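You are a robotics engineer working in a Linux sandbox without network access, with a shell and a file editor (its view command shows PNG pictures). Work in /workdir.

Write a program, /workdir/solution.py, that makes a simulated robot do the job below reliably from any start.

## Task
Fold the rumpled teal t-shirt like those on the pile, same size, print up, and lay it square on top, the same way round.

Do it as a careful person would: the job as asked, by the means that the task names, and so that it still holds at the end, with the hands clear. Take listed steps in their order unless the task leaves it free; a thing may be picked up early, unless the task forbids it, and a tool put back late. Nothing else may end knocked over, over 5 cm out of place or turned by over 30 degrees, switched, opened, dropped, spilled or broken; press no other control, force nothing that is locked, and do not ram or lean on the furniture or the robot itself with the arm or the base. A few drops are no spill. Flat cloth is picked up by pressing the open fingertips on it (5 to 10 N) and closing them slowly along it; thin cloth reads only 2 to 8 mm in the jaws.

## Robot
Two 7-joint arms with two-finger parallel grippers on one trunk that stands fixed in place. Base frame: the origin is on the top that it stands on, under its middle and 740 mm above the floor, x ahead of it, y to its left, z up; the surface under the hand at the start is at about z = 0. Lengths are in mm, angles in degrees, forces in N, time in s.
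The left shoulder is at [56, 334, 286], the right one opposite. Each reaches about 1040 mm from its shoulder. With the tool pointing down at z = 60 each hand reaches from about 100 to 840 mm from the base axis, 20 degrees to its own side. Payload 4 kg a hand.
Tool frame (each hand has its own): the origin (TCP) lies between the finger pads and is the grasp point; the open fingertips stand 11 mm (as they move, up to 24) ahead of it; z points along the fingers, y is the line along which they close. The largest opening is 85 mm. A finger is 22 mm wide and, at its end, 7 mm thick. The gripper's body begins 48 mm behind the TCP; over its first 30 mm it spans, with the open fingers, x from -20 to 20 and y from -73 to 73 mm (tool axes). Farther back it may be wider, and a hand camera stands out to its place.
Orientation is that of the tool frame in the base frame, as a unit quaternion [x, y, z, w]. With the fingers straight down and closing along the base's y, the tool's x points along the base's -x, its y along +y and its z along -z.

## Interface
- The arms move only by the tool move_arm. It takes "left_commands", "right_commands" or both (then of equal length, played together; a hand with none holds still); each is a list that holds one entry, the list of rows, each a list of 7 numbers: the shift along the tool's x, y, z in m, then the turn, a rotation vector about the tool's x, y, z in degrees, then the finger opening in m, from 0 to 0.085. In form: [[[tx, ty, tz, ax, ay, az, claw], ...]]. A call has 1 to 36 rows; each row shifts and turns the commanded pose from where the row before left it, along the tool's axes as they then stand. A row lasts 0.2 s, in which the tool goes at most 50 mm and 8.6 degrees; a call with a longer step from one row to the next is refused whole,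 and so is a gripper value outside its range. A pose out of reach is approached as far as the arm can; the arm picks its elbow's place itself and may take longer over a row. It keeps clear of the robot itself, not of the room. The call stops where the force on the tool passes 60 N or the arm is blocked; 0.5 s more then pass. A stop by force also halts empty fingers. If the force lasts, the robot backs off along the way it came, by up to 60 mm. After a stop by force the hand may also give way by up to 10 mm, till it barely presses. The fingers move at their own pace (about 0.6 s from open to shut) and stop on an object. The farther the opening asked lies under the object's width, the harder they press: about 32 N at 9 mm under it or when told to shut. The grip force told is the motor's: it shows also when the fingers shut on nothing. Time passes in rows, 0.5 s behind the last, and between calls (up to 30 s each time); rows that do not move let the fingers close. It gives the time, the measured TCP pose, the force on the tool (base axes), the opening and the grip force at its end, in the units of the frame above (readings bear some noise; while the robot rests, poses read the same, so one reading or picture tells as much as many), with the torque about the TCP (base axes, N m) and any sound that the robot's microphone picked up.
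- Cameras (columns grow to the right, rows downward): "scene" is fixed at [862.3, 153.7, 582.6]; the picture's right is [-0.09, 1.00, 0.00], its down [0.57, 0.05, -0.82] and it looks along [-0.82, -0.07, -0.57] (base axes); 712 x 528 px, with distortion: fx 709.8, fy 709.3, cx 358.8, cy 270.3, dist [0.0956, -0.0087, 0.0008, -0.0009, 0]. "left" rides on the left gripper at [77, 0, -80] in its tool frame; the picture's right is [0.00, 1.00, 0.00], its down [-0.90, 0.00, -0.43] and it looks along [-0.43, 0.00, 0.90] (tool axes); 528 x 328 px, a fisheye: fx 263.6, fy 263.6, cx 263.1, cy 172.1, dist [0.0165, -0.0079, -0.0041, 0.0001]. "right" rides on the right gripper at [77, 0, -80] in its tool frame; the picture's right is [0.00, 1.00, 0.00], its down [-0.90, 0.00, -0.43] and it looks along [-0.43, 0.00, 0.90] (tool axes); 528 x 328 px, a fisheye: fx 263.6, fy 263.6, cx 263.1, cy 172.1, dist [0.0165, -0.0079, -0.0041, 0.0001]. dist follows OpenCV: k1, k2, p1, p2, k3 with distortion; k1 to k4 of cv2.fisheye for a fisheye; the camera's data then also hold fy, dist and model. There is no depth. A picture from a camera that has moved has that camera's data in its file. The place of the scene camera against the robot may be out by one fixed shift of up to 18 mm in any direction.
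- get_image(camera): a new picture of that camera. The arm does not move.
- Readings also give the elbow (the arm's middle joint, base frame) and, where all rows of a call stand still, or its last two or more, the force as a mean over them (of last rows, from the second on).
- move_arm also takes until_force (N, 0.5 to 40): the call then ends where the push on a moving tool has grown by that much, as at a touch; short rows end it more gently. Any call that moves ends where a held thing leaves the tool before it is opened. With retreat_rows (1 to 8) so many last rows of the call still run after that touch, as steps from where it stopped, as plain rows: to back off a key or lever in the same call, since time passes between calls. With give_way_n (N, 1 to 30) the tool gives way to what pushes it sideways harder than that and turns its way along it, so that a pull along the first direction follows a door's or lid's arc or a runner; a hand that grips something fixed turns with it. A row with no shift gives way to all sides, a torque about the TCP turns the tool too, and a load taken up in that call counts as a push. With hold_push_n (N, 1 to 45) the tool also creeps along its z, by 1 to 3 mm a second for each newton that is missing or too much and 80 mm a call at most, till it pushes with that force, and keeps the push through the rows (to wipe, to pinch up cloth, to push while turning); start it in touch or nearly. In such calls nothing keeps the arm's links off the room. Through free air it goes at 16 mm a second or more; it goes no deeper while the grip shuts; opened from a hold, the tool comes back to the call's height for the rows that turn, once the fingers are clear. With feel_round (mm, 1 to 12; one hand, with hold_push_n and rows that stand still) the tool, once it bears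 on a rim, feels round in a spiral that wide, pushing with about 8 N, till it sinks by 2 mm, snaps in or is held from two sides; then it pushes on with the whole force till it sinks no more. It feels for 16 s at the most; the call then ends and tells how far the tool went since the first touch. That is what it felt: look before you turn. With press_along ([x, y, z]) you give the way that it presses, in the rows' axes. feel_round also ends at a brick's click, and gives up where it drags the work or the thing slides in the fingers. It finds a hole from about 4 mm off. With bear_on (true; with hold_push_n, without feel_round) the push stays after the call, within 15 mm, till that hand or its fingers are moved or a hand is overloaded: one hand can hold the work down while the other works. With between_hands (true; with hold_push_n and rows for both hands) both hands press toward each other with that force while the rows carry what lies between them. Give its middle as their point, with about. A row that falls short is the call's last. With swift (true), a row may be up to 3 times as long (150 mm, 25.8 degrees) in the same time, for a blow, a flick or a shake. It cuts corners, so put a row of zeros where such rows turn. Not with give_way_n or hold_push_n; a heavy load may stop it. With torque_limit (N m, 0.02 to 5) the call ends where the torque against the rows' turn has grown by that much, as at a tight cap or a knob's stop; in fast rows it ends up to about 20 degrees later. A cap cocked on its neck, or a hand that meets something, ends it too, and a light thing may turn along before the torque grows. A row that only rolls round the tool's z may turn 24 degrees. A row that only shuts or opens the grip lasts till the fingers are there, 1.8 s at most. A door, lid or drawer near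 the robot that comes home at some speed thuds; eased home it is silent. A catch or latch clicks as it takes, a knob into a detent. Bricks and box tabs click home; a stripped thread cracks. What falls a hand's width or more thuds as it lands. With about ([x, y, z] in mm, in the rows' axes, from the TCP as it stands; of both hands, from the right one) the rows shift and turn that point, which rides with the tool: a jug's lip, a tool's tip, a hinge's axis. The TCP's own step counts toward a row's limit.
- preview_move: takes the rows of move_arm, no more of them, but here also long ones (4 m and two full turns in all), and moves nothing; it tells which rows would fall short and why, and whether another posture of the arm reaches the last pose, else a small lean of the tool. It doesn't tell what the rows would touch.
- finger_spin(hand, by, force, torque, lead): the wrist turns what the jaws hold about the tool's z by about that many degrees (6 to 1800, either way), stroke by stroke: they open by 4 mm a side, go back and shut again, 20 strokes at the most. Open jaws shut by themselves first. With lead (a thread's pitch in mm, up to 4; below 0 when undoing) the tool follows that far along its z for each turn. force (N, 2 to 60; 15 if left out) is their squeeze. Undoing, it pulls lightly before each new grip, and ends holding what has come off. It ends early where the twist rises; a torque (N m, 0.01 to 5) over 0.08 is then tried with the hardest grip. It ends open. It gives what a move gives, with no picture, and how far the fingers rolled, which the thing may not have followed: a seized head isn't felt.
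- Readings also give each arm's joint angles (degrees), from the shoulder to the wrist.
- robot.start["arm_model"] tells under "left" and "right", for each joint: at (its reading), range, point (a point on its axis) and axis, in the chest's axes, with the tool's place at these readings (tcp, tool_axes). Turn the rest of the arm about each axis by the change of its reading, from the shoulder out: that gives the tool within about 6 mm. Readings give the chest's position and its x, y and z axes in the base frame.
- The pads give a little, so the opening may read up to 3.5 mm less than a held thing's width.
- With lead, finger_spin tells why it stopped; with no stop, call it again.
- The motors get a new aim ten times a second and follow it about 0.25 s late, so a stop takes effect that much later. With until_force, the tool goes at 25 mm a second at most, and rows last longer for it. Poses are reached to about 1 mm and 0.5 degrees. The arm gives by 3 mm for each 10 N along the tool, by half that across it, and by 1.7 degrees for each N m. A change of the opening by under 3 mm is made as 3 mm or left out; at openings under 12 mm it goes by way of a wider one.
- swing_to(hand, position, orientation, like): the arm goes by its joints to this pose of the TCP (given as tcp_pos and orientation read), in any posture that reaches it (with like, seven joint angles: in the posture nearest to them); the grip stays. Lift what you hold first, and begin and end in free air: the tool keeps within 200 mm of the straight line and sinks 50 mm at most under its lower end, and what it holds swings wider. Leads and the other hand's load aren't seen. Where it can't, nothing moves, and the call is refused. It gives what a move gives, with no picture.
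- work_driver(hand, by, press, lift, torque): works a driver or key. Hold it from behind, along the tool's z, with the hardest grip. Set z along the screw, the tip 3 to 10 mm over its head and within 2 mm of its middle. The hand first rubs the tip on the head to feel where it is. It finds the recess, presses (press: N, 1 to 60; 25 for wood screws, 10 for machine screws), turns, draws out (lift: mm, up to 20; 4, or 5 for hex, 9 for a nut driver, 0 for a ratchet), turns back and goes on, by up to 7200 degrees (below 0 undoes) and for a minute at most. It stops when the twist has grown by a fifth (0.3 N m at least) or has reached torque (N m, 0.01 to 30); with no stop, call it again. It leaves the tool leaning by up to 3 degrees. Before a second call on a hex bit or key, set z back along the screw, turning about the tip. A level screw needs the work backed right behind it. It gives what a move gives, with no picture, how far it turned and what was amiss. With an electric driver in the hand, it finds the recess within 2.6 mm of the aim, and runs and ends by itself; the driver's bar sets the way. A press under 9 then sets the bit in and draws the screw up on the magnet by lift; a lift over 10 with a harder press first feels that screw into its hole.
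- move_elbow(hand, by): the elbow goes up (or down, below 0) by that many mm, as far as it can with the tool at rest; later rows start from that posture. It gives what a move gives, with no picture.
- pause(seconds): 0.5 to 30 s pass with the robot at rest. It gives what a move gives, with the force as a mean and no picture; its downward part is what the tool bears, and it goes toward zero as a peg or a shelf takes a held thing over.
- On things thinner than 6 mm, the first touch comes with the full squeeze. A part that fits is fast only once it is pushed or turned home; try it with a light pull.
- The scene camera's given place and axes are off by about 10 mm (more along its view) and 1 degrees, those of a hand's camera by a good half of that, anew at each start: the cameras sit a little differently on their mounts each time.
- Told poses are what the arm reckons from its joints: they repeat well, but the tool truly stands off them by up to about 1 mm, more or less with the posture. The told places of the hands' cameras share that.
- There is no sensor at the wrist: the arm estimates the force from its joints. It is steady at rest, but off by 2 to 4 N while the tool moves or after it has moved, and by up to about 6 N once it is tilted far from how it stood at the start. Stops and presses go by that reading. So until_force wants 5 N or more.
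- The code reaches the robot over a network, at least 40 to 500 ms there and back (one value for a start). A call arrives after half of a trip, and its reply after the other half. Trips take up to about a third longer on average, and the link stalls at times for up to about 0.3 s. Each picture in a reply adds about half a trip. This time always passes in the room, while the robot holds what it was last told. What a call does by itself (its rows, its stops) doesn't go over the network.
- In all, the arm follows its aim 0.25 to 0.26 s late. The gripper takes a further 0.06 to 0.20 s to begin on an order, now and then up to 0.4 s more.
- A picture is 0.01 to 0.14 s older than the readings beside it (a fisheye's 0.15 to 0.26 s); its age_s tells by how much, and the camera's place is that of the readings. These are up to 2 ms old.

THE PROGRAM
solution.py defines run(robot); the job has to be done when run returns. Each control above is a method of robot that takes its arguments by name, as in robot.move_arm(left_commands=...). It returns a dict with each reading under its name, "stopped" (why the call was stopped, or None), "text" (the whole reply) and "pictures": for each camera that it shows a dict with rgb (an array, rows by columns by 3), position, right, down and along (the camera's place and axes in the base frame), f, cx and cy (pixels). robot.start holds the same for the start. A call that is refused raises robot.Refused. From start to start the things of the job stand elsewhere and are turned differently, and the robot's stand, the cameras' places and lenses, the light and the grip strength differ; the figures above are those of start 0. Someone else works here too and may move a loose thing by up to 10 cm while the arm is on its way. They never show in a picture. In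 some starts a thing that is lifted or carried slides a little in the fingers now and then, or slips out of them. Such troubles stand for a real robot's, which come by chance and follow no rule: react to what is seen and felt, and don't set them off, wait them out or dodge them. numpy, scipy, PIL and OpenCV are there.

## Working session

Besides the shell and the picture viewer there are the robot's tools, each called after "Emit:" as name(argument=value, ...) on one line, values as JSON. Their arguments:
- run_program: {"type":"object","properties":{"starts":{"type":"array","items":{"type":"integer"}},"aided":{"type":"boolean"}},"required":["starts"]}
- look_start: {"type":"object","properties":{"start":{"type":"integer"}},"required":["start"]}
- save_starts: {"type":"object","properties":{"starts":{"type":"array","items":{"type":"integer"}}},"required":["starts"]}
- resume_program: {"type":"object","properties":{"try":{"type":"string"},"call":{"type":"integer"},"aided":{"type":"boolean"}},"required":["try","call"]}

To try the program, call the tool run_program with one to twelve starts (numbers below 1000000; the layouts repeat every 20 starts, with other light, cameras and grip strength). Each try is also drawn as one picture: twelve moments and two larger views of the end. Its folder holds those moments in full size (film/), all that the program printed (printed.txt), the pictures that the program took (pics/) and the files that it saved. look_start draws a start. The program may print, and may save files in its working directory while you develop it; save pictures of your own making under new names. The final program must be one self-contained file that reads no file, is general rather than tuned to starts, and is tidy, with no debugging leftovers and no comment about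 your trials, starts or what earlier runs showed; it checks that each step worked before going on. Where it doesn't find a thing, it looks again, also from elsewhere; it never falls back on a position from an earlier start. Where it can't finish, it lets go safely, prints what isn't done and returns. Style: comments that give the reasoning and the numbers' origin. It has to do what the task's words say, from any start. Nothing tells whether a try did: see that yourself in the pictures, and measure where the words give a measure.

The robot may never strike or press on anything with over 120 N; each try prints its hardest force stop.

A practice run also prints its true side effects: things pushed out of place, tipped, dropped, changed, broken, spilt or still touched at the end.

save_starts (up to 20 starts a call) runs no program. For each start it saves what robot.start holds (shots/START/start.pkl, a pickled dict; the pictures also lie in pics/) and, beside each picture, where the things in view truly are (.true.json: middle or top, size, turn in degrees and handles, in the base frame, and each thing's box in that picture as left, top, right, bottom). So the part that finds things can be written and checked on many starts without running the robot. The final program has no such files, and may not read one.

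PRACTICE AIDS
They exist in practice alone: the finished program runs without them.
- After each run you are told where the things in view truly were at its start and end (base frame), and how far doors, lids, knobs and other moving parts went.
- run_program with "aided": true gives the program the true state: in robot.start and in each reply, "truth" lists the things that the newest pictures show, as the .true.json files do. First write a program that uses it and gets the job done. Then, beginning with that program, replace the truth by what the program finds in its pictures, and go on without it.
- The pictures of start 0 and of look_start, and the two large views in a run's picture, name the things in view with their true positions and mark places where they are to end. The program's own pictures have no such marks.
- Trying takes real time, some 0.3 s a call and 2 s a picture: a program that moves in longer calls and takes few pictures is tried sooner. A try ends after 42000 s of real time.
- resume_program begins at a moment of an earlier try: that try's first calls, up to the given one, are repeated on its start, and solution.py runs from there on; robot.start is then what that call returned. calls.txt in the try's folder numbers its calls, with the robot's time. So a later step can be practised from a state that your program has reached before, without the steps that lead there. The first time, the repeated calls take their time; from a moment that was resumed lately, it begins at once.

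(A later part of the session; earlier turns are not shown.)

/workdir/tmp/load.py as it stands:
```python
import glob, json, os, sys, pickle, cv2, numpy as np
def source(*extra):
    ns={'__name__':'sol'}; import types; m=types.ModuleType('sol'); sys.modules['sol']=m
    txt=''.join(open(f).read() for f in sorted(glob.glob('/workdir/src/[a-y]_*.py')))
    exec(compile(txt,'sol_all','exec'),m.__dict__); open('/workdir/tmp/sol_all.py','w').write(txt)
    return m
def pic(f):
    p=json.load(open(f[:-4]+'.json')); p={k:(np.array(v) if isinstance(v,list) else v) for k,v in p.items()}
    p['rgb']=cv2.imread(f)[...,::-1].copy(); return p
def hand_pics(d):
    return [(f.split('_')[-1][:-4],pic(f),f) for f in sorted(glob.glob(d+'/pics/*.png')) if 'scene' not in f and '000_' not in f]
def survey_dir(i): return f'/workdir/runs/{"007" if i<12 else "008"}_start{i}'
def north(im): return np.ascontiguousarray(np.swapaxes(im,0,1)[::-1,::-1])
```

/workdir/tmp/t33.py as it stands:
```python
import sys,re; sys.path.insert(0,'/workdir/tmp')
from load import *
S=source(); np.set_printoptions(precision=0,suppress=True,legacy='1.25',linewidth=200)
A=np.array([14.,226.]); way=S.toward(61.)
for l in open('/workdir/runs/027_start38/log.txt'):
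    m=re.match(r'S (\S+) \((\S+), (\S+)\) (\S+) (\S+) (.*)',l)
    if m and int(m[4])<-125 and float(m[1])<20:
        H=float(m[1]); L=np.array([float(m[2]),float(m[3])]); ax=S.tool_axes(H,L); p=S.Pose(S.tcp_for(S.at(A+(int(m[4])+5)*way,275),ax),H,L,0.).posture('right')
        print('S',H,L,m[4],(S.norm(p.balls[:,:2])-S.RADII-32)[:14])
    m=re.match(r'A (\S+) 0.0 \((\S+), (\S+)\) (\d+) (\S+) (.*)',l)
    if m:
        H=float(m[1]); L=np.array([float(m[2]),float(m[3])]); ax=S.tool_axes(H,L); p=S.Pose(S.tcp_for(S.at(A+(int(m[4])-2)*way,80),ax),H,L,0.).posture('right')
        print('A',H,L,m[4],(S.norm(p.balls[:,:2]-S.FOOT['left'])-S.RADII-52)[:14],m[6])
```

View /workdir/tmp/a.png

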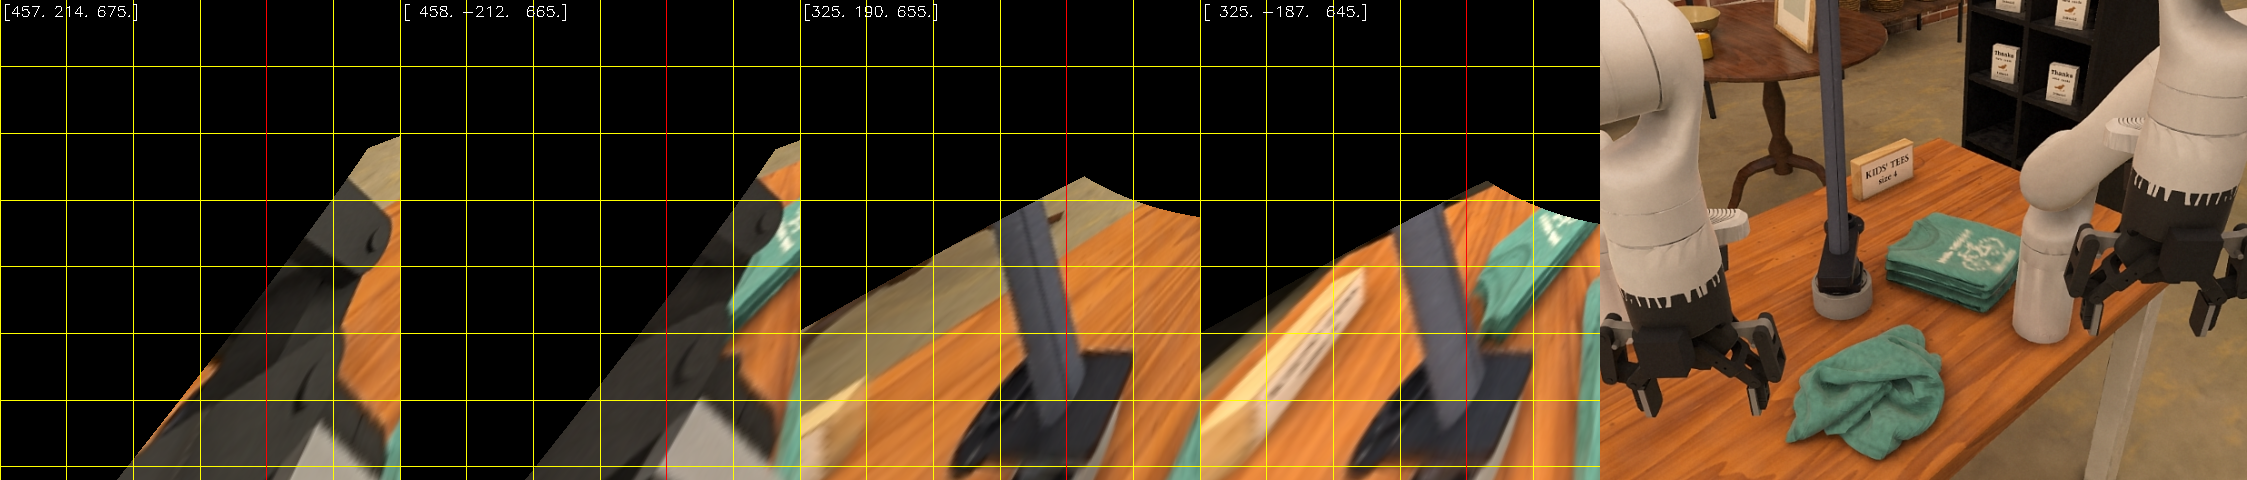

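```bash
cd /workdir; export OMP_NUM_THREADS=1; sed -i 's/(S.norm(p.balls\[:,:2\])-S.RADII-32)\[:14\]/(0.97*np.hypot(p.balls[:,0]+8+0.25*(p.balls[:,2]-100),p.balls[:,1]\/0.97)-S.RADII)[:14]/; s/ and float(m\[1\])<20//' tmp/t33.py; python3 tmp/t33.py | grep '^S'
```

```text
S -30.0 [ 0. 20.] -140 [ 59.  97.  25.  89.  23.  58.  68.  40.  11.  11.  15.  93. 185. 275.]
S -30.0 [15.  0.] -160 [ 54.  90.  40.  95.  45. 101.  51.  27.  41.  39.  30. -24.  63. 158.]
S -30.0 [-20.  20.] -150 [ 50.  90.  22.  92.  42.  63.  84.  86.  59.  88. 115. 157. 223. 296.]
S -30.0 [-30.   0.] -190 [ 26.  64.  15.  81.  50.  81.  79. 100.  83. 122. 158. 155. 188. 242.]
S -30.0 [-30. -15.] -210 [ 20.  52.  17.  76.  54.  93.  75. 101.  92. 134. 173. 144. 155. 197.]
S -70.0 [-20.  20.] -180 [ 37.  53.   5.  55.  16.  62.  35.  52.  40.  74. 105. 164. 239. 317.]
S -70.0 [-30.   0.] -210 [ 26.  34.   9.  51.  31.  85.  42.  66.  66. 107. 144. 151. 193. 252.]
S -70.0 [-30. -15.] -240 [ 25.  16.   8.  35.  24.  83.  35.  57.  63. 107. 147. 131. 156. 208.]
S 10.0 [ 0. 20.] -140 [ 57.  97.  26.  87.  23.  32. 104.  59.  11.  11.  15.  93. 185. 275.]
S 10.0 [15.  0.] -170 [ 41.  85.  22.  92.  37.  74.  87.  50.  33.  32.  22. -26.  68. 162.]
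S 10.0 [-20.  20.] -160 [ 40.  80.  22.  75.  32.  27. 109.  95.  52.  82. 111. 159. 228. 302.]
S 10.0 [-30.   0.] -200 [ 14.  57.  16.  68.  41.  46.  99. 108.  75. 115. 151. 153. 191. 247.]
S 10.0 [-30. -15.] -210 [ 14.  57.  23.  77.  54.  68. 100. 119.  92. 134. 173. 144. 155. 197.]
S 150.0 [ 0. 20.] -140 [ 97.  59.  89.  25.  23.  58.  87.  21.  11.  11.  15.  93. 185. 275.]
S 150.0 [15.  0.] -180 [ 72.  41.  77.  30.  30.  34. 115.  71.  26.  24.  15. -26.  72. 167.]
S 150.0 [-20.  20.] -150 [ 90.  50.  92.  22.  42.  88.  69.  41.  59.  88. 115. 157. 223. 296.]
S 150.0 [-30.   0.] -190 [ 64.  26.  81.  15.  50.  94.  77.  73.  83. 122. 158. 155. 188. 242.]
S 150.0 [-30. -15.] -210 [ 52.  20.  76.  17.  54.  94.  90.  90.  92. 134. 173. 144. 155. 197.]
S 110.0 [ 0. 20.] -140 [ 88.  71.  79.  43.  24.  30. 113.  47.  11.  12.  16.  93. 186. 276.]
S 110.0 [15.  0.] -170 [ 69.  62.  69.  59.  37.  22. 134.  87.  33.  32.  22. -27.  67. 162.]
S 110.0 [-20.  20.] -180 [ 53.  37.  55.   5.  16.  49.  81.  47.  40.  74. 105. 164. 239. 317.]
S 110.0 [-30.   0.] -210 [ 34.  26.  51.   9.  31.  60.  96.  82.  66. 107. 144. 151. 193. 252.]
S 110.0 [-30. -15.] -240 [ 16.  25.  35.   8.  24.  51.  93.  85.  63. 107. 147. 131. 156. 208.]
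S 190.0 [15.  0.] -170 [ 85.  41.  92.  22.  37.  73.  88.  52.  33.  32.  22. -26.  68. 162.]
S 190.0 [-20.  20.] -150 [ 89.  50.  85.  31.  41. 105.  20.  15.  59.  87. 115. 157. 223. 295.]
S 190.0 [-30.   0.] -200 [ 57.  14.  68.  16.  41. 102.  16.  38.  75. 115. 151. 153. 191. 247.]
S 190.0 [-30. -15.] -210 [ 57.  14.  77.  23.  54. 111.  41.  63.  92. 134. 173. 144. 155. 197.]
```

```bash
cd /workdir && wc -l src/*.py && cat src/a_head.py src/b_body.py
```

```text
  100 src/a_head.py
  213 src/b_body.py
  163 src/c_views.py
  121 src/d_plan.py
   38 src/dev.py
  158 src/e_shirt.py
  138 src/e_sight.py
  116 src/f_hands.py
  160 src/g_ways.py
   84 src/h_sites.py
  342 src/j_job.py
 1633 total
"""Fold a rumpled t-shirt like those on the pile and lay it on top of them."""
import itertools
from dataclasses import dataclass, replace

import cv2
import numpy as np
from scipy import ndimage, optimize, spatial
from scipy.spatial.transform import Rotation

HANDS = ("left", "right")
SIDE = {"left": 1, "right": -1}
OTHER = {"left": "right", "right": "left"}
UP = np.array([0.0, 0.0, 1.0])


class Hopeless(Exception):
    """The job can't be finished."""


class Trouble(Exception):
    """A step did not come off."""


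class Missed(Trouble):
    """A step did not begin: the cloth lies much as it did."""


class Lost(Trouble):
    """The shirt is not to be seen on the table."""


class Askew(Trouble):
    """The shirt lies on the pile, but not well enough."""


def norm(v):
    return np.sqrt((np.asarray(v) ** 2).sum(-1))


def dot(a, b):
    return (a * b).sum(-1)


def unit(v):
    return v / np.maximum(norm(v), 1e-9)[..., None]


def toward(degrees):
    return np.stack([np.cos(np.radians(degrees)), np.sin(np.radians(degrees))], -1)


def bearing(v):
    return np.degrees(np.arctan2(v[..., 1], v[..., 0]))


def wrap(degrees, period=360.0):
    return (degrees + period / 2) % period - period / 2


def left_of(v):
    return np.stack([-v[..., 1], v[..., 0]], -1)


def at(xy, z):
    xy = np.asarray(xy, float)[..., :2]
    return np.concatenate([xy, np.broadcast_to(z, xy.shape[:-1])[..., None]], -1)


def excess(v):
    return np.maximum(v, 0.0)


@dataclass
class Place:
    """A frame on the table: 'along' runs toward the heading, 'across' to the left of that."""
    origin: np.ndarray
    heading: float

    def world(self, points):
        points, way = np.asarray(points, float), toward(self.heading)
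        return self.origin + points[..., :1] * way + points[..., 1:2] * left_of(way)

    def local(self, xy):
        offset, way = np.asarray(xy, float)[..., :2] - self.origin, toward(self.heading)
        return np.stack([dot(offset, way), dot(offset, left_of(way))], -1)


@dataclass
class Box(Place):
    """A folded shirt or a pile of them, about its middle, heading from the fold to the collar."""
    length: float
    width: float
    top: float

    def corners(self, margin=0.0):
        return self.world(np.array([(1, 1), (-1, 1), (-1, -1), (1, -1)]) * (self.length / 2 + margin, self.width / 2 + margin))

    def distance(self, xy):
        over = np.abs(self.local(xy)) - (self.length / 2, self.width / 2)
        return norm(excess(over)) + np.minimum(over.max(-1), 0)


# ---------------------------------------------------------------- the robot's body

# From the arm model: where the arms stand, then shoulder height, upper arm, forearm, and wrist to TCP.
FOOT = {"left": np.array([60.0, 330.0]), "right": np.array([60.0, -330.0])}
SHOULDER_Z, UPPER_ARM, FOREARM, HAND = 286.0, 421.0, 314.0, 310.0
# Shut fingertips stand this far ahead of the TCP; they are 22 mm wide.
FINGERTIP, FINGER_HALF_WIDTH = 24.3, 11.0
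# Balls (x, y, z in tool axes, radius) round fingers, knuckles, body, plug, camera, wrist module and wrist.
HULL = np.array([(0, 22, -8, 20), (0, -22, -8, 20), (0, 35, -60, 26), (0, -35, -60, 26), (0, 0, -110, 46),
                 (-42, 0, -122, 20), (77, 0, -85, 26), (50, 0, -165, 46), (0, 0, -175, 50), (0, 0, -240, 52), (0, 0, -310, 62)], float)
# Three more balls lie along the forearm, up to the elbow, and two along the upper arm.
RADII = np.concatenate([HULL[:, 3], [60, 62, 70, 65, 62]])
# The arms' columns and the mast between them: (place, radius, height, the berth that the robot keeps from it).
POSTS = [(FOOT["left"], 52.0, 340.0, 30.0), (FOOT["right"], 52.0, 340.0, 30.0), (np.zeros(2), 52.0, 130.0, 6.0), (np.zeros(2), 32.0, 2000.0, 10.0)]


def tool_axes(heading, lean):
    """The tool's axes, as columns. heading: the side on which its camera rides; lean: the level
    direction in which the fingers point, as long as their angle from the plumb line. Takes arrays."""
    angle = np.radians(norm(lean))
    z = at(np.radians(lean) * np.sinc(angle / np.pi)[..., None], -np.cos(angle))
    level = at(toward(heading), 0.0)
    x = level - (dot(level, z) / (1 - z[..., 2]))[..., None] * (z - UP)
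    return np.stack([x, np.cross(z, x), z], -1)


@dataclass
class Pose:
    p: np.ndarray
    heading: float
    lean: np.ndarray
    gap: float

    def axes(self):
        return tool_axes(self.heading, self.lean)

    def posture(self, hand):
        return Posture(hand, self.p, self.heading, self.axes())

    def blend(self, other, s):
        return Pose(self.p + (other.p - self.p) * s, self.heading + (other.heading - self.heading) * s,
                    self.lean + (other.lean - self.lean) * s, self.gap + (other.gap - self.gap) * s)

    def moved(self, shift, gap=None):
        return replace(self, p=self.p + shift, gap=self.gap if gap is None else gap)

    def opened(self, gap, toward_moving):
        """These shut jaws opened so that one fingertip stays in its place, and the other goes off in about that direction."""
        axes = self.axes()
        line = at(unit(axes[:2, 1]) * np.sign(axes[:2, 1] @ toward_moving[:2]), 0.0)
        return self.moved(line * gap / 2 + axes[:, 2] * setback(gap), gap)


# An idle hand waits high up on its own side, or ahead of its column.
PARKED, AHEAD = ({h: Pose(at(FOOT[h] + 340 * toward(angle * SIDE[h]), 380.0), angle * SIDE[h], np.zeros(2), 85.0) for h in HANDS}
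                 for angle in (80.0, 10.0))


def setback(gap):
    """By how much the fingertips draw back as the jaws open: they swing on links of 57 mm."""
    return 56.9 - np.sqrt(57.15 ** 2 - (gap / 2 - 5.4) ** 2)


def tcp_for(tip, axes):
    """The TCP at which the shut fingertips are over the point tip, with their lower corner at its height."""
    return tip - FINGERTIP * axes[..., 2] + UP * FINGER_HALF_WIDTH * np.abs(axes[..., 2, :1])


class Posture:
    """How an arm stands, elbow up, with its tool in the given pose. Takes arrays."""

    def __init__(self, hand, p, heading, axes):
        self.hand = hand
        shoulder, fingers = at(FOOT[hand], SHOULDER_Z), axes[..., 2]
        wrist = p - HAND * fingers
        span = wrist - shoulder
        self.stretch, self.radius, azimuth = norm(span), norm(span[..., :2]), bearing(span)
        crook = np.arccos(np.clip((self.stretch ** 2 - UPPER_ARM ** 2 - FOREARM ** 2) / (2 * UPPER_ARM * FOREARM), -1, 1))
        tilt = np.arctan2(self.radius, span[..., 2]) - np.arctan2(FOREARM * np.sin(crook), UPPER_ARM + FOREARM * np.cos(crook))
        outward, sideways = toward(azimuth), at(toward(azimuth + 90), 0.0)
        elbow = shoulder + UPPER_ARM * at(outward * np.sin(tilt)[..., None], np.cos(tilt))
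        forearm = unit(wrist - elbow)
        hinge = unit(np.cross(forearm, fingers))
        self.bend = np.degrees(np.arccos(np.clip(dot(forearm, fingers), -1, 1)))
        self.twist = np.degrees(np.arctan2(dot(fingers, sideways), dot(fingers, np.cross(sideways, forearm))))
        roll = np.degrees(np.arctan2(dot(axes[..., 0], hinge), dot(axes[..., 0], np.cross(fingers, hinge))))
        # The heading counts whole turns, so that a way on which the last joint would wind up shows as such.
        self.roll = heading - azimuth + wrap(roll - heading + azimuth)
        self.plane = azimuth, np.degrees(tilt), np.degrees(crook)
        links = [wrist + (elbow - wrist) * s for s in (1 / 3, 2 / 3, 1)] + [shoulder + (elbow - shoulder) * s for s in (2 / 3, 1 / 3)]
        self.balls = np.concatenate([p[..., None, :] + HULL[:, :3] @ np.swapaxes(axes, -1, -2), np.stack(links, -2)], -2)

    def joints(self):
        (azimuth, tilt, crook), side = self.plane, SIDE[self.hand]
        return [float(q) for q in (-side * azimuth, tilt, 0, crook, side * self.twist, self.bend, -side * wrap(self.roll))]

    def faults(self, table):
        """By how many mm or degrees the pose breaks each of its limits. The elbow's range allows a stretch of
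        244 to 735 mm, the wrist bends 117 degrees and rolls 175; a straight wrist, or one over the shoulder,
        makes other joints whirl. The margins allow for the elbow's wandering off the top."""
        balls, hull = self.balls, len(HULL)
        overlaps = [RADII[2:] + 8 - balls[..., 2:, 2], RADII + 12 - table.over_pile(balls), RADII + 25 - table.over_fixtures(balls)]
        for place, radius, height, berth in POSTS:
            part = slice(hull) if place is FOOT[self.hand] else slice(None)
            gap = np.hypot(norm(balls[..., part, :2] - place), excess(balls[..., part, 2] - height + radius))
            overlaps.append(RADII[part] + radius + berth - gap)
        limits = [262 - self.stretch, (self.stretch - 716) / 4, 150 - self.radius, 18 - self.bend, 2 * (self.bend - 108),
                  np.abs(self.roll) - 152, np.abs(self.twist) - 70, norm(excess(np.concatenate(overlaps, -1)))]
        return excess(np.stack(limits, -1))

    def clash(self, other):
        """By how many mm the two arms come too near each other."""
        apart = np.sqrt(excess(dot(self.balls, self.balls)[..., :, None] + dot(other.balls, other.balls)[..., None, :]
                               - 2 * self.balls @ np.swapaxes(other.balls, -1, -2)))
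        # Where the elbows will be is less sure than where the hands will.
        link = np.arange(len(RADII)) >= len(HULL)
        return np.sqrt((excess(RADII[:, None] + RADII + 12 + 20 * np.outer(link, link) - apart) ** 2).sum((-1, -2)))


class Arms:
    """Sends poses to the arms and keeps track of what each was last told."""

    def __init__(self, robot):
        self.robot, self.now, self.aim = robot, robot.start, {}
        for h in HANDS:
            self.sync(h, min(85.0, self.width(h)))

    def width(self, h):
        return self.now[h + "_gripper_width"]

    def sync(self, h, gap):
        axes = Rotation.from_quat(self.now[h + "_orientation"]).as_matrix()
        lean = unit(axes[:2, 2]) * np.degrees(np.arccos(np.clip(-axes[2, 2], -1, 1)))
        upright = Rotation.from_rotvec([-lean[1], lean[0], 0], degrees=True).as_matrix() @ axes
        near = self.aim[h].heading if h in self.aim else 0.0
        self.aim[h] = Pose(np.array(self.now[h + "_tcp_pos"], float), near + wrap(bearing(upright[:, 0]) - near), lean, gap)

    def chains(self, ways, pace=47.0, turn=8.0):
        """The ways (hand: poses) cut into steps that fit a row, both hands in time."""
        chains = {h: [self.aim[h]] for h in ways}
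        for keys in zip(*ways.values()):
            legs = [(chains[h], chains[h][-1], key) for h, key in zip(ways, keys)]
            count = int(np.ceil(max(max(norm(b.p - a.p) / pace, (abs(b.heading - a.heading) + norm(b.lean - a.lean)) / turn, 0.5)
                                    for _, a, b in legs)))
            for chain, a, b in legs:
                chain += [a.blend(b, (i + 1) / count) for i in range(count)]
        return chains

    @staticmethod
    def rows(chains, first=0):
        def row(a, b):
            back = a.axes().T
            spin = Rotation.from_matrix(back @ b.axes()).as_rotvec(degrees=True)
            return [float(v) for v in (*(back @ (b.p - a.p) / 1000), *spin, np.clip(b.gap, 0, 85) / 1000)]
        return {h + "_commands": [[row(a, b) for a, b in zip(chain[first:first + 36], chain[first + 1:])]]
                for h, chain in chains.items()}

    def can_play(self, ways):
        reply = self.robot.preview_move(**self.rows(self.chains(ways, pace=1000.0, turn=60.0)))
        return "every row is in reach" in reply["text"]

    def play(self, ways, pace=47.0, pressing=False):
        """Go through the poses. False if the move was cut short."""
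        chains = self.chains(ways, pace)
        count = len(next(iter(chains.values()))) - 1
        for first in range(0, count, 36):
            self.now = self.robot.move_arm(**self.rows(chains, first))
            short = bool(self.now["stopped"]) or "out of reach" in self.now["text"]
            for h, chain in chains.items():
                self.aim[h] = chain[min(first + 36, count)]
                # A hand that presses stands off its aim, and the next rows count from the aim.
                if short or not pressing:
                    self.sync(h, self.aim[h].gap)
            if short:
                return False
        return True

    def touch_down(self, hands, depth):
        """Sink by so much at most, till a hand presses lightly."""
        self.now = self.robot.move_arm(**self.rows(self.chains({h: [self.aim[h].moved(-UP * depth)] for h in hands}, pace=1.5)), until_force=5.0)
        for h in hands:
            self.sync(h, self.aim[h].gap)

    def swing_one(self, h, pose):
        """Go to the pose by the joints, and with the elbow up. False if no way is found."""
        try:
            self.now = self.robot.swing_to(hand=h, position=pose.p.tolist(), like=pose.posture(h).joints(),
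                                           orientation=Rotation.from_matrix(pose.axes()).as_quat().tolist())
        except self.robot.Refused:
            return False
        self.aim[h] = replace(pose, gap=self.aim[h].gap)
        self.sync(h, self.aim[h].gap)
        if self.now["stopped"] or norm(self.aim[h].p - pose.p) > 15:
            raise Trouble(f"the {h} arm was stopped on its way")
        return True

    def swing(self, poses):
        """Take both hands to these poses, one after the other. False if no way is found."""
        # The hand whose goal is farther from the other arm goes first, and so makes way.
        order = sorted(HANDS, key=lambda h: -norm(poses[h].posture(h).balls[:, None] - self.aim[OTHER[h]].posture(OTHER[h]).balls).min())
        for hands in (order, order[::-1]):
            if all(self.swing_one(h, poses[h]) for h in hands):
                return True
        # A swing keeps near the straight line and wide of the other arm. So go round by the front, stop short, and close in by rows.
        short = {h: poses[h].moved(at(70 * unit(poses[h].p - poses[OTHER[h]].p), 40.0)) for h in HANDS}
        for hands in (order, order[::-1]):
            for h in hands:
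                self.swing_one(h, AHEAD[h])
            if all(self.swing_one(h, short[h]) for h in hands):
                return self.play({h: [replace(poses[h], gap=self.aim[h].gap)] for h in HANDS})
        return False
```

```bash
cd /workdir && cat src/d_plan.py src/g_ways.py
```

```text
# ---------------------------------------------------------------- planning a move

# The hands come from this far above the cloth and leave to as far above it: a swing may sink by 50 mm.
HOVER = 160.0
# A tool's lean and twist are chosen at this many points: over the pinch, at it, on the way, at the release, over it.
KNOTS = 7


@dataclass
class Grip:
    """What one pair of fingertips is to do with the cloth."""
    way: np.ndarray      # their path, from the pinch to the release
    out: np.ndarray      # at each point of it, the bearing in which the held edge faces
    slack: float = 10.0  # by how many degrees the jaws may sit askew on that edge without harm
    skew: float = 60.0   # and at the most: a hand far out can only lean if its jaws close across the arm
    rest: int = 0        # the point at which hanging cloth is given time to stop swinging, if any
    gap: float = 32.0    # how far the jaws open; with 0 the fingertips only press on the cloth
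    loose: float = 1.0   # what share of that they open at the release
    wipe: float = 24.0   # how far they stroke on after it
    cant: float = 0.0    # degrees by which the outer fingertip stands lower than the inner one at the pinch
    wring: float = 60.0  # by how many degrees the jaws may roll on the way, which wrings the cloth in them

    def onward(self):
        return at(unit((self.way[-1] - self.way[-2])[:2]), 0.0)

    def stations(self):
        """All that the middle of the jaws passes: over the pinch, open at it, the way, the end of the wipe, over that."""
        opened = self.way[0] + at(toward(self.out[0]), 0.0) * self.gap / 2
        wiped = self.way[-1] + self.onward() * (self.loose * self.gap / 2 + self.wipe)
        return np.vstack([opened + UP * HOVER, opened, self.way, wiped, wiped + UP * HOVER])


class Plan:
    """How the hands lean and twist along their ways so that they keep all limits and are otherwise as
    upright and as square to the cloth as may be. turns: quarter turns from each edge's bearing to the camera."""

    def __init__(self, grips, turns, table):
        self.grips, self.turns, self.table = grips, turns, table
        count = len(next(iter(grips.values())).way)
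        places = np.concatenate([[0, 1], np.linspace(1, KNOTS - 2, count), [KNOTS - 2, KNOTS - 1]])
        self.spread = excess(1 - np.abs(places[:, None] - np.arange(KNOTS)))
        size = len(grips) * KNOTS * 3
        probes = np.vstack([np.zeros(size), 0.05 * np.eye(size)])

        def slopes(x):
            r = self.misfits(x + probes)[0]
            return (r[1:] - r[0]).T / 0.05

        fit = optimize.least_squares(lambda x: self.misfits(x[None])[0][0], np.zeros(size), slopes,
                                     x_scale=10.0, ftol=0.004, max_nfev=45)
        self.cost, self.fault = fit.cost, float(self.misfits(fit.x[None])[1].max())
        # The shut jaws' poses at all stations, and at those of the way alone.
        self.poses = {h: [Pose(*pose, 0.0) for pose in zip(p[0], heading[0], lean[0])]
                      for h, _, _, p, heading, lean, _ in self.tools(fit.x[None])}
        self.ways = {h: poses[2:-2] for h, poses in self.poses.items()}

    def tools(self, x):
        for h, knots in zip(self.grips, np.moveaxis(x.reshape(len(x), -1, KNOTS, 3), 1, 0)):
            grip, values = self.grips[h], self.spread @ knots
            heading = np.pad(grip.out, 2, "edge") + 90 * self.turns[h] + values[..., 0]
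            lean = values[..., 1:] - self.spread[:, :2].sum(1)[:, None] * toward(grip.out[0]) * grip.cant
            axes = tool_axes(heading, lean)
            yield h, grip, knots, tcp_for(grip.stations(), axes), heading, lean, axes

    def misfits(self, x):
        wishes, faults, postures = [], [], []
        for h, grip, knots, p, heading, lean, axes in self.tools(x):
            postures.append(Posture(h, p, heading, axes))
            faults.append(postures[-1].faults(self.table).reshape(len(x), -1))
            # Both fingertips must reach the cloth at the pinch; a lean about the line between them does no harm up to 30 degrees.
            line = axes[:, 1, :, 1]
            cant = np.degrees(line[:, 2]) * np.sign(line[:, :2] @ toward(grip.out[0])) + grip.cant
            cant, nods = cant if grip.gap else cant / 7, np.degrees(axes[:, 1:-2:3, 2, 0])
            faults.append(excess(np.stack([3 * (np.abs(cant) - 4), 2 * (np.abs(nods[:, 0]) - 30), np.abs(knots[:, 1, 0]) - grip.skew,
                                           norm(knots[:, -2, 1:]) - 55], -1)))
            wishes += [knots[..., 0] / [60, grip.slack, 45, 45, 45, 2 * grip.slack, 60], cant[:, None] / 3, (nods - nods[:, :1]) / grip.wring,
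                       (knots[..., 1:] / np.array([50, 20, 50, 50, 50, 22, 50])[:, None]).reshape(len(x), -1),
                       np.diff(knots, axis=1).reshape(len(x), -1) / 30]
        if len(postures) == 1:
            postures.append(PARKED[OTHER[h]].posture(OTHER[h]))
        faults.append(postures[0].clash(postures[1]))
        faults = np.concatenate(faults, -1)
        return np.concatenate([faults / 2, *wishes], -1), faults


def awkwardness(hand, xy):
    """A quick guess at how hard it is for a hand to work at table height there, in mm."""
    own, mast, other = (norm(xy - place) for place in (FOOT[hand], np.zeros(2), FOOT[OTHER[hand]]))
    behind = excess(60 - xy[..., 0]) * np.where(SIDE[hand] * xy[..., 1] < 330, 1, 0.2)
    return excess(290 - own) + excess(own - 700) + 2 * excess(150 - mast) + 2 * excess(170 - other) + 2 * behind


def pair_awkwardness(a, b):
    """The same for the left hand at a and the right hand at b: the arms should not cross."""
    crossed = excess(wrap(np.abs(wrap(bearing(a - b) - 90))) - 100) * 5
    return awkwardness("left", a) + awkwardness("right", b) + crossed


def plan_moves(choices, table, tolerance=4.0):
    """The sound plans for the choices, each a grip for one hand or both, best first.
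    A fault of up to tolerance, in mm or degrees, is left to the margins of the limits."""
    plans = []
    for grips in choices:
        ways = {h: grip.way[:, :2] for h, grip in grips.items()}
        low = np.all([grip.way[:, 2] < 150 for grip in grips.values()], 0)
        guess = pair_awkwardness(ways["left"], ways["right"]) if len(grips) == 2 else awkwardness(*next(iter(ways.items())))
        if guess[low].max() > 400 or any(h in ways and norm(ways[h][0] - spot) < 20 for h, spot in table.shunned):
            continue
        options = []
        for h, grip in grips.items():
            roll = grip.out - bearing(ways[h] - FOOT[h])
            options.append([k for k in range(-9, 10, 2) if abs(roll[0] + 90 * k) < 160 + grip.skew
                            and np.abs(roll + 90 * k).max() < 230])
        plans += [Plan(grips, dict(zip(grips, turns)), table) for turns in itertools.product(*options)]
    return sorted((plan for plan in plans if plan.fault < tolerance), key=lambda plan: plan.cost)


def either_hand(grips):
    return [dict(zip(hands, grips)) for hands in itertools.permutations(HANDS, len(grips))]


# ---------------------------------------------------------------- the ways of the fingertips

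def fold_grips(picks, ends, height, **how):
    """An edge goes over on an arc that is flatter than a half circle, so that it doesn't pull on the fold."""
    angle, grips = np.linspace(0, np.pi, 11), []
    for pick, end in zip(picks, ends):
        xy = pick + (end - pick) * ((1 - np.cos(angle)) / 2)[:, None]
        z = 0.375 * norm(end - pick) * np.sin(angle) + height * np.minimum(1, angle / 1.2)
        grips.append(Grip(at(xy, z), np.full(len(angle), bearing(pick - end)), **how))
    return either_hand(grips)


def rub_grips(starts, ends, heights):
    """Shut fingertips slide in straight lines. How deep they aim sets how hard they press."""
    out = np.full(5, bearing(starts[0] - starts[1]))
    return either_hand([Grip(at(np.linspace(start, end, 5), z), out + 90, 45.0, 110.0, gap=0.0, wipe=0.0) for start, end, z in zip(starts, ends, heights)])


def clear_of_columns(xy):
    """The nearest place where an arm can hold its hand high: not over its own column."""
    for foot in FOOT.values():
        xy = xy + unit(xy - foot) * excess(300 - norm(xy - foot))
    return xy


def transit(start, end, top):
    """The points at which hanging cloth is carried from one place to another, at that height or above."""
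    if min(start[0], end[0]) > -60:
        return at([clear_of_columns(np.maximum((start + end) / 2, (220, -np.inf)))], top)
    # What stands behind the robot is reached round the mast, through the middle of the gap between it and a column.
    turns = np.clip(np.linspace(bearing(start), bearing(end), 5)[1:-1], -125, 125)
    return at(toward(turns) * (GAP_R + 1.5 * excess(90 - np.abs(turns)))[:, None], top + GAP_LIFT)
GAP_R, GAP_LIFT = 175.0, 60.0


def lay_grips(bites, middle, ends, travel, hang, drag, base=0.0, floor=0.0, height=10.0, slack=15.0, **how):
    """Peel the cloth off the table till it hangs free, and lay it down again while travelling on, so that it
    trails out flat behind the hands. bites: (place, bearing of the edge); middle: of the cloth as it lies;
    ends: where the fingertips let go; hang: the cloth's length below them; drag: how far its end is to slide;
    base and floor: the levels from which it is taken and on which it is laid."""
    picks, ends, way = np.array([bite[0] for bite in bites]), np.array(ends), toward(travel)
    first, last = picks.mean(0), ends.mean(0)
    # A hand that ends farther on has more cloth under it, and rides higher by as much.
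    lead = (ends - last) @ way
    top, start = hang + max(base, floor) + 25, last - way * (hang + drag)
    peak = first + unit(middle - first) * min(norm(middle - first), 0.5 * hang)
    peak = clear_of_columns(peak + unit(start - peak) * min(norm(start - peak), 40))
    peel = np.array([(0, 0, 0), (0.15, 0.28, 0), (0.45, 0.58, 0.1), (0.8, 0.85, 0.3), (1, 1, 0.5)])
    carried = np.vstack([transit(peak, start, top), at(start, top)])
    # The cloth is paid out straight down as the hands go on.
    down = np.array([(0.08, 0.9), (0.3, 0.72), (0.55, 0.5), (0.78, 0.28), (0.93, 0.12), (1, 0)])
    centre = np.vstack([at(first + (peak - first) * peel[:, :1], base + (top - base) * peel[:, 1]), carried,
                        at(start + (last - start) * down[:, :1], floor + height + (hang - height) * down[:, 1])])
    rest = len(centre) - len(down) - 1
    turned, raised = (np.pad(begun, (0, len(centre) - len(begun)), constant_values=1) for begun in ([*peel[:, 2], 0.8], peel[:, 1]))
    landed = np.pad(np.pi / 2 * down[:, 0] ** 2, (rest + 1, 0))
    tilt = at(np.sin(landed)[:, None] * way, np.cos(landed) * raised)
    choices = []
    for hands in itertools.permutations(HANDS, len(bites)):
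        if len(bites) == 1:
            turn, half, line = wrap(travel - bites[0][1], 180) * turned, np.zeros(len(turned)), 0.0
        else:
            # The line from the right hand to the left one turns the way round on which the arms don't cross.
            before, after = (SIDE[hands[0]] * (pair[0] - pair[1]) for pair in (picks, ends - lead[:, None] * way))
            line = 90 + wrap(bearing(before) - 90)
            turn = (90 + wrap(bearing(after) - 90) - line) * turned
            half = (norm(before) + (norm(after) - norm(before)) * turned) / 2
        choices.append({h: Grip(centre + at(SIDE[h] * half[:, None] * toward(line + turn), 0.0) + ahead * tilt, out + turn, slack, rest=rest, **how)
                        for h, (_, out), ahead in zip(hands, bites, lead)})
    return choices


def mirror(point, a, b):
    across = left_of(unit(b - a))
    return point - 2 * ((point - a) @ across) * across


def strokes(cloth, ridge, across):
    """Ways to pull a ridge flat, best first: one hand pins the cloth on one side of it, and the other draws the edge on its far side
    outward. A pleat holds up to 40 mm of cloth; once it is out, the lighter finger slides."""
    outward = bearing(ridge - cloth.middle)
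    options = []
    for way in across + np.array([0, 20, -20, 180, 200, 160]):
        ahead, behind = (cloth.run(ridge, s * toward(way)) - 22 for s in (1, -1))
        behind = min(behind, max(100, 220 - ahead))
        if ahead > 0 and behind > 20 and ahead + behind > 150:
            points = ridge + np.outer([ahead, -behind, ahead + 45, -behind], toward(way))
            # Strokes that fan out from the middle gather no cloth between them.
            options.append((ahead + abs(wrap(way - across, 180)) + abs(wrap(way - outward)), rub_grips(points[:2], points[2:], (0.5, -3.0))))
    return [choices for _, choices in sorted(options, key=lambda option: option[0])]


def slides(outline, place, site):
    """Ways to draw a flat shape from one place to another by two spots on its leading side, best first."""
    points, normals = trace(outline, 20.0)
    spots = points - 28 * normals
    spots = spots[spatial.distance.cdist(spots, points).min(1) > 24]
    starts, ends = place.world(spots), site.world(spots)
    way = unit((ends - starts).mean(0))
    for fan in (0.7, 0.35, 1.5):
        pair = [np.argmax(starts @ (way + s * fan * left_of(way))) for s in (1, -1)]
        if norm(starts[pair[0]] - starts[pair[1]]) > 125:
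            yield rub_grips(starts[pair], ends[pair], (0.5, 0.5))


class Pattern:
    """The folds that bring the flat shirt to the size of those on the pile, in the shirt's own frame."""
    # The two hands hold the strip this far from its middle, where the flaps are.
    SPREAD = np.array([67.0, -67.0])

    def __init__(self, pile):
        # The flaps ease outward while the shirt is carried, so the hem end is folded narrower, to hide under the chest.
        self.half_top, self.half_hem = pile.width / 2 + 1, pile.width / 2 - 8
        # Where along the shirt the hem comes to lie: the thick cross fold takes up 3 mm. It must stay short of the shoulders.
        self.hem = min(2 * (LENGTH - pile.length - 3), 398.0)
        self.length = LENGTH - self.hem / 2 - 3

    def crease(self, side):
        return np.array([0, side * self.half_hem]), np.array([LENGTH, side * self.half_top])

    def outline(self, sides):
        """The outline with these sides folded in."""
        points = trace(OUTLINE, 4.0)[0]
        for side in sides:
            points = points[side * points[:, 1] < np.interp(points[:, 0], (0, LENGTH), (self.half_hem, self.half_top))]
        return points

    def side_picks(self, side):
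        return (np.array([SLEEVE_TIP, HEM_CORNER]) + SIDE_INSETS) * (1, side)

    def side_fold(self, place, side, picks):
        return fold_grips(picks, [place.world(mirror(place.local(pick), *self.crease(side))) for pick in picks], 13.0)

    def hem_fold(self, place, edge=lambda across: 0.0):
        """edge: how far along the strip begins, at so many mm across it."""
        begins = np.array([edge(across) for across in self.SPREAD])
        # A hem that is merely askew pulls straight when it is lifted. Where a corner is turned in, the pinch
        # lies deeper in the cloth, and has to stop short by as much.
        line = np.linspace(-40, 40, 5)
        tucks = excess(begins - np.polyval(np.polyfit(line, [edge(across) for across in line], 1), self.SPREAD))
        return fold_grips(place.world(np.column_stack([begins + INSET, self.SPREAD])),
                          place.world(np.column_stack([self.hem - INSET - tucks, self.SPREAD])), 22.0, skew=25.0, gap=36.0, wipe=0.0)

    def packet(self, place):
        return Box(place.world((LENGTH - self.length / 2, 0)), place.heading, self.length, 2 * self.half_top, 20.0)

    def carry(self, packet, pile, misses=0):
        """The packet is taken by its fold, which leaves the collar uncreased. Trailed onto the pile from beyond its collar end,
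        it comes to lie print up."""
        # The inner plies turn back short of the outer one. A deep pinch clamps them too, so that no flap opens while it hangs.
        inset = 38.0 + 7 * min(misses, 2)
        local, gap = np.column_stack([np.full(2, inset - packet.length / 2), self.SPREAD]), inset + 20
        # Bent the other way at the release, the fold ends some 8 mm nearer to the fingers than it began.
        ends = pile.world(local * (1, -1) - (8, 0))
        # The inner finger stands on 12 mm of cloth, and the outer one has to reach the table.
        return lay_grips([(pick, packet.heading + 180) for pick in packet.world(local)], packet.world((-packet.length / 4, 0)), ends,
                         pile.heading + 180, hang=packet.length - inset, drag=50.0, floor=pile.top, height=20.0, slack=8.0,
                         skew=20.0, gap=gap, wipe=0.0, cant=np.degrees(12.0 / gap), wring=14.0)
```

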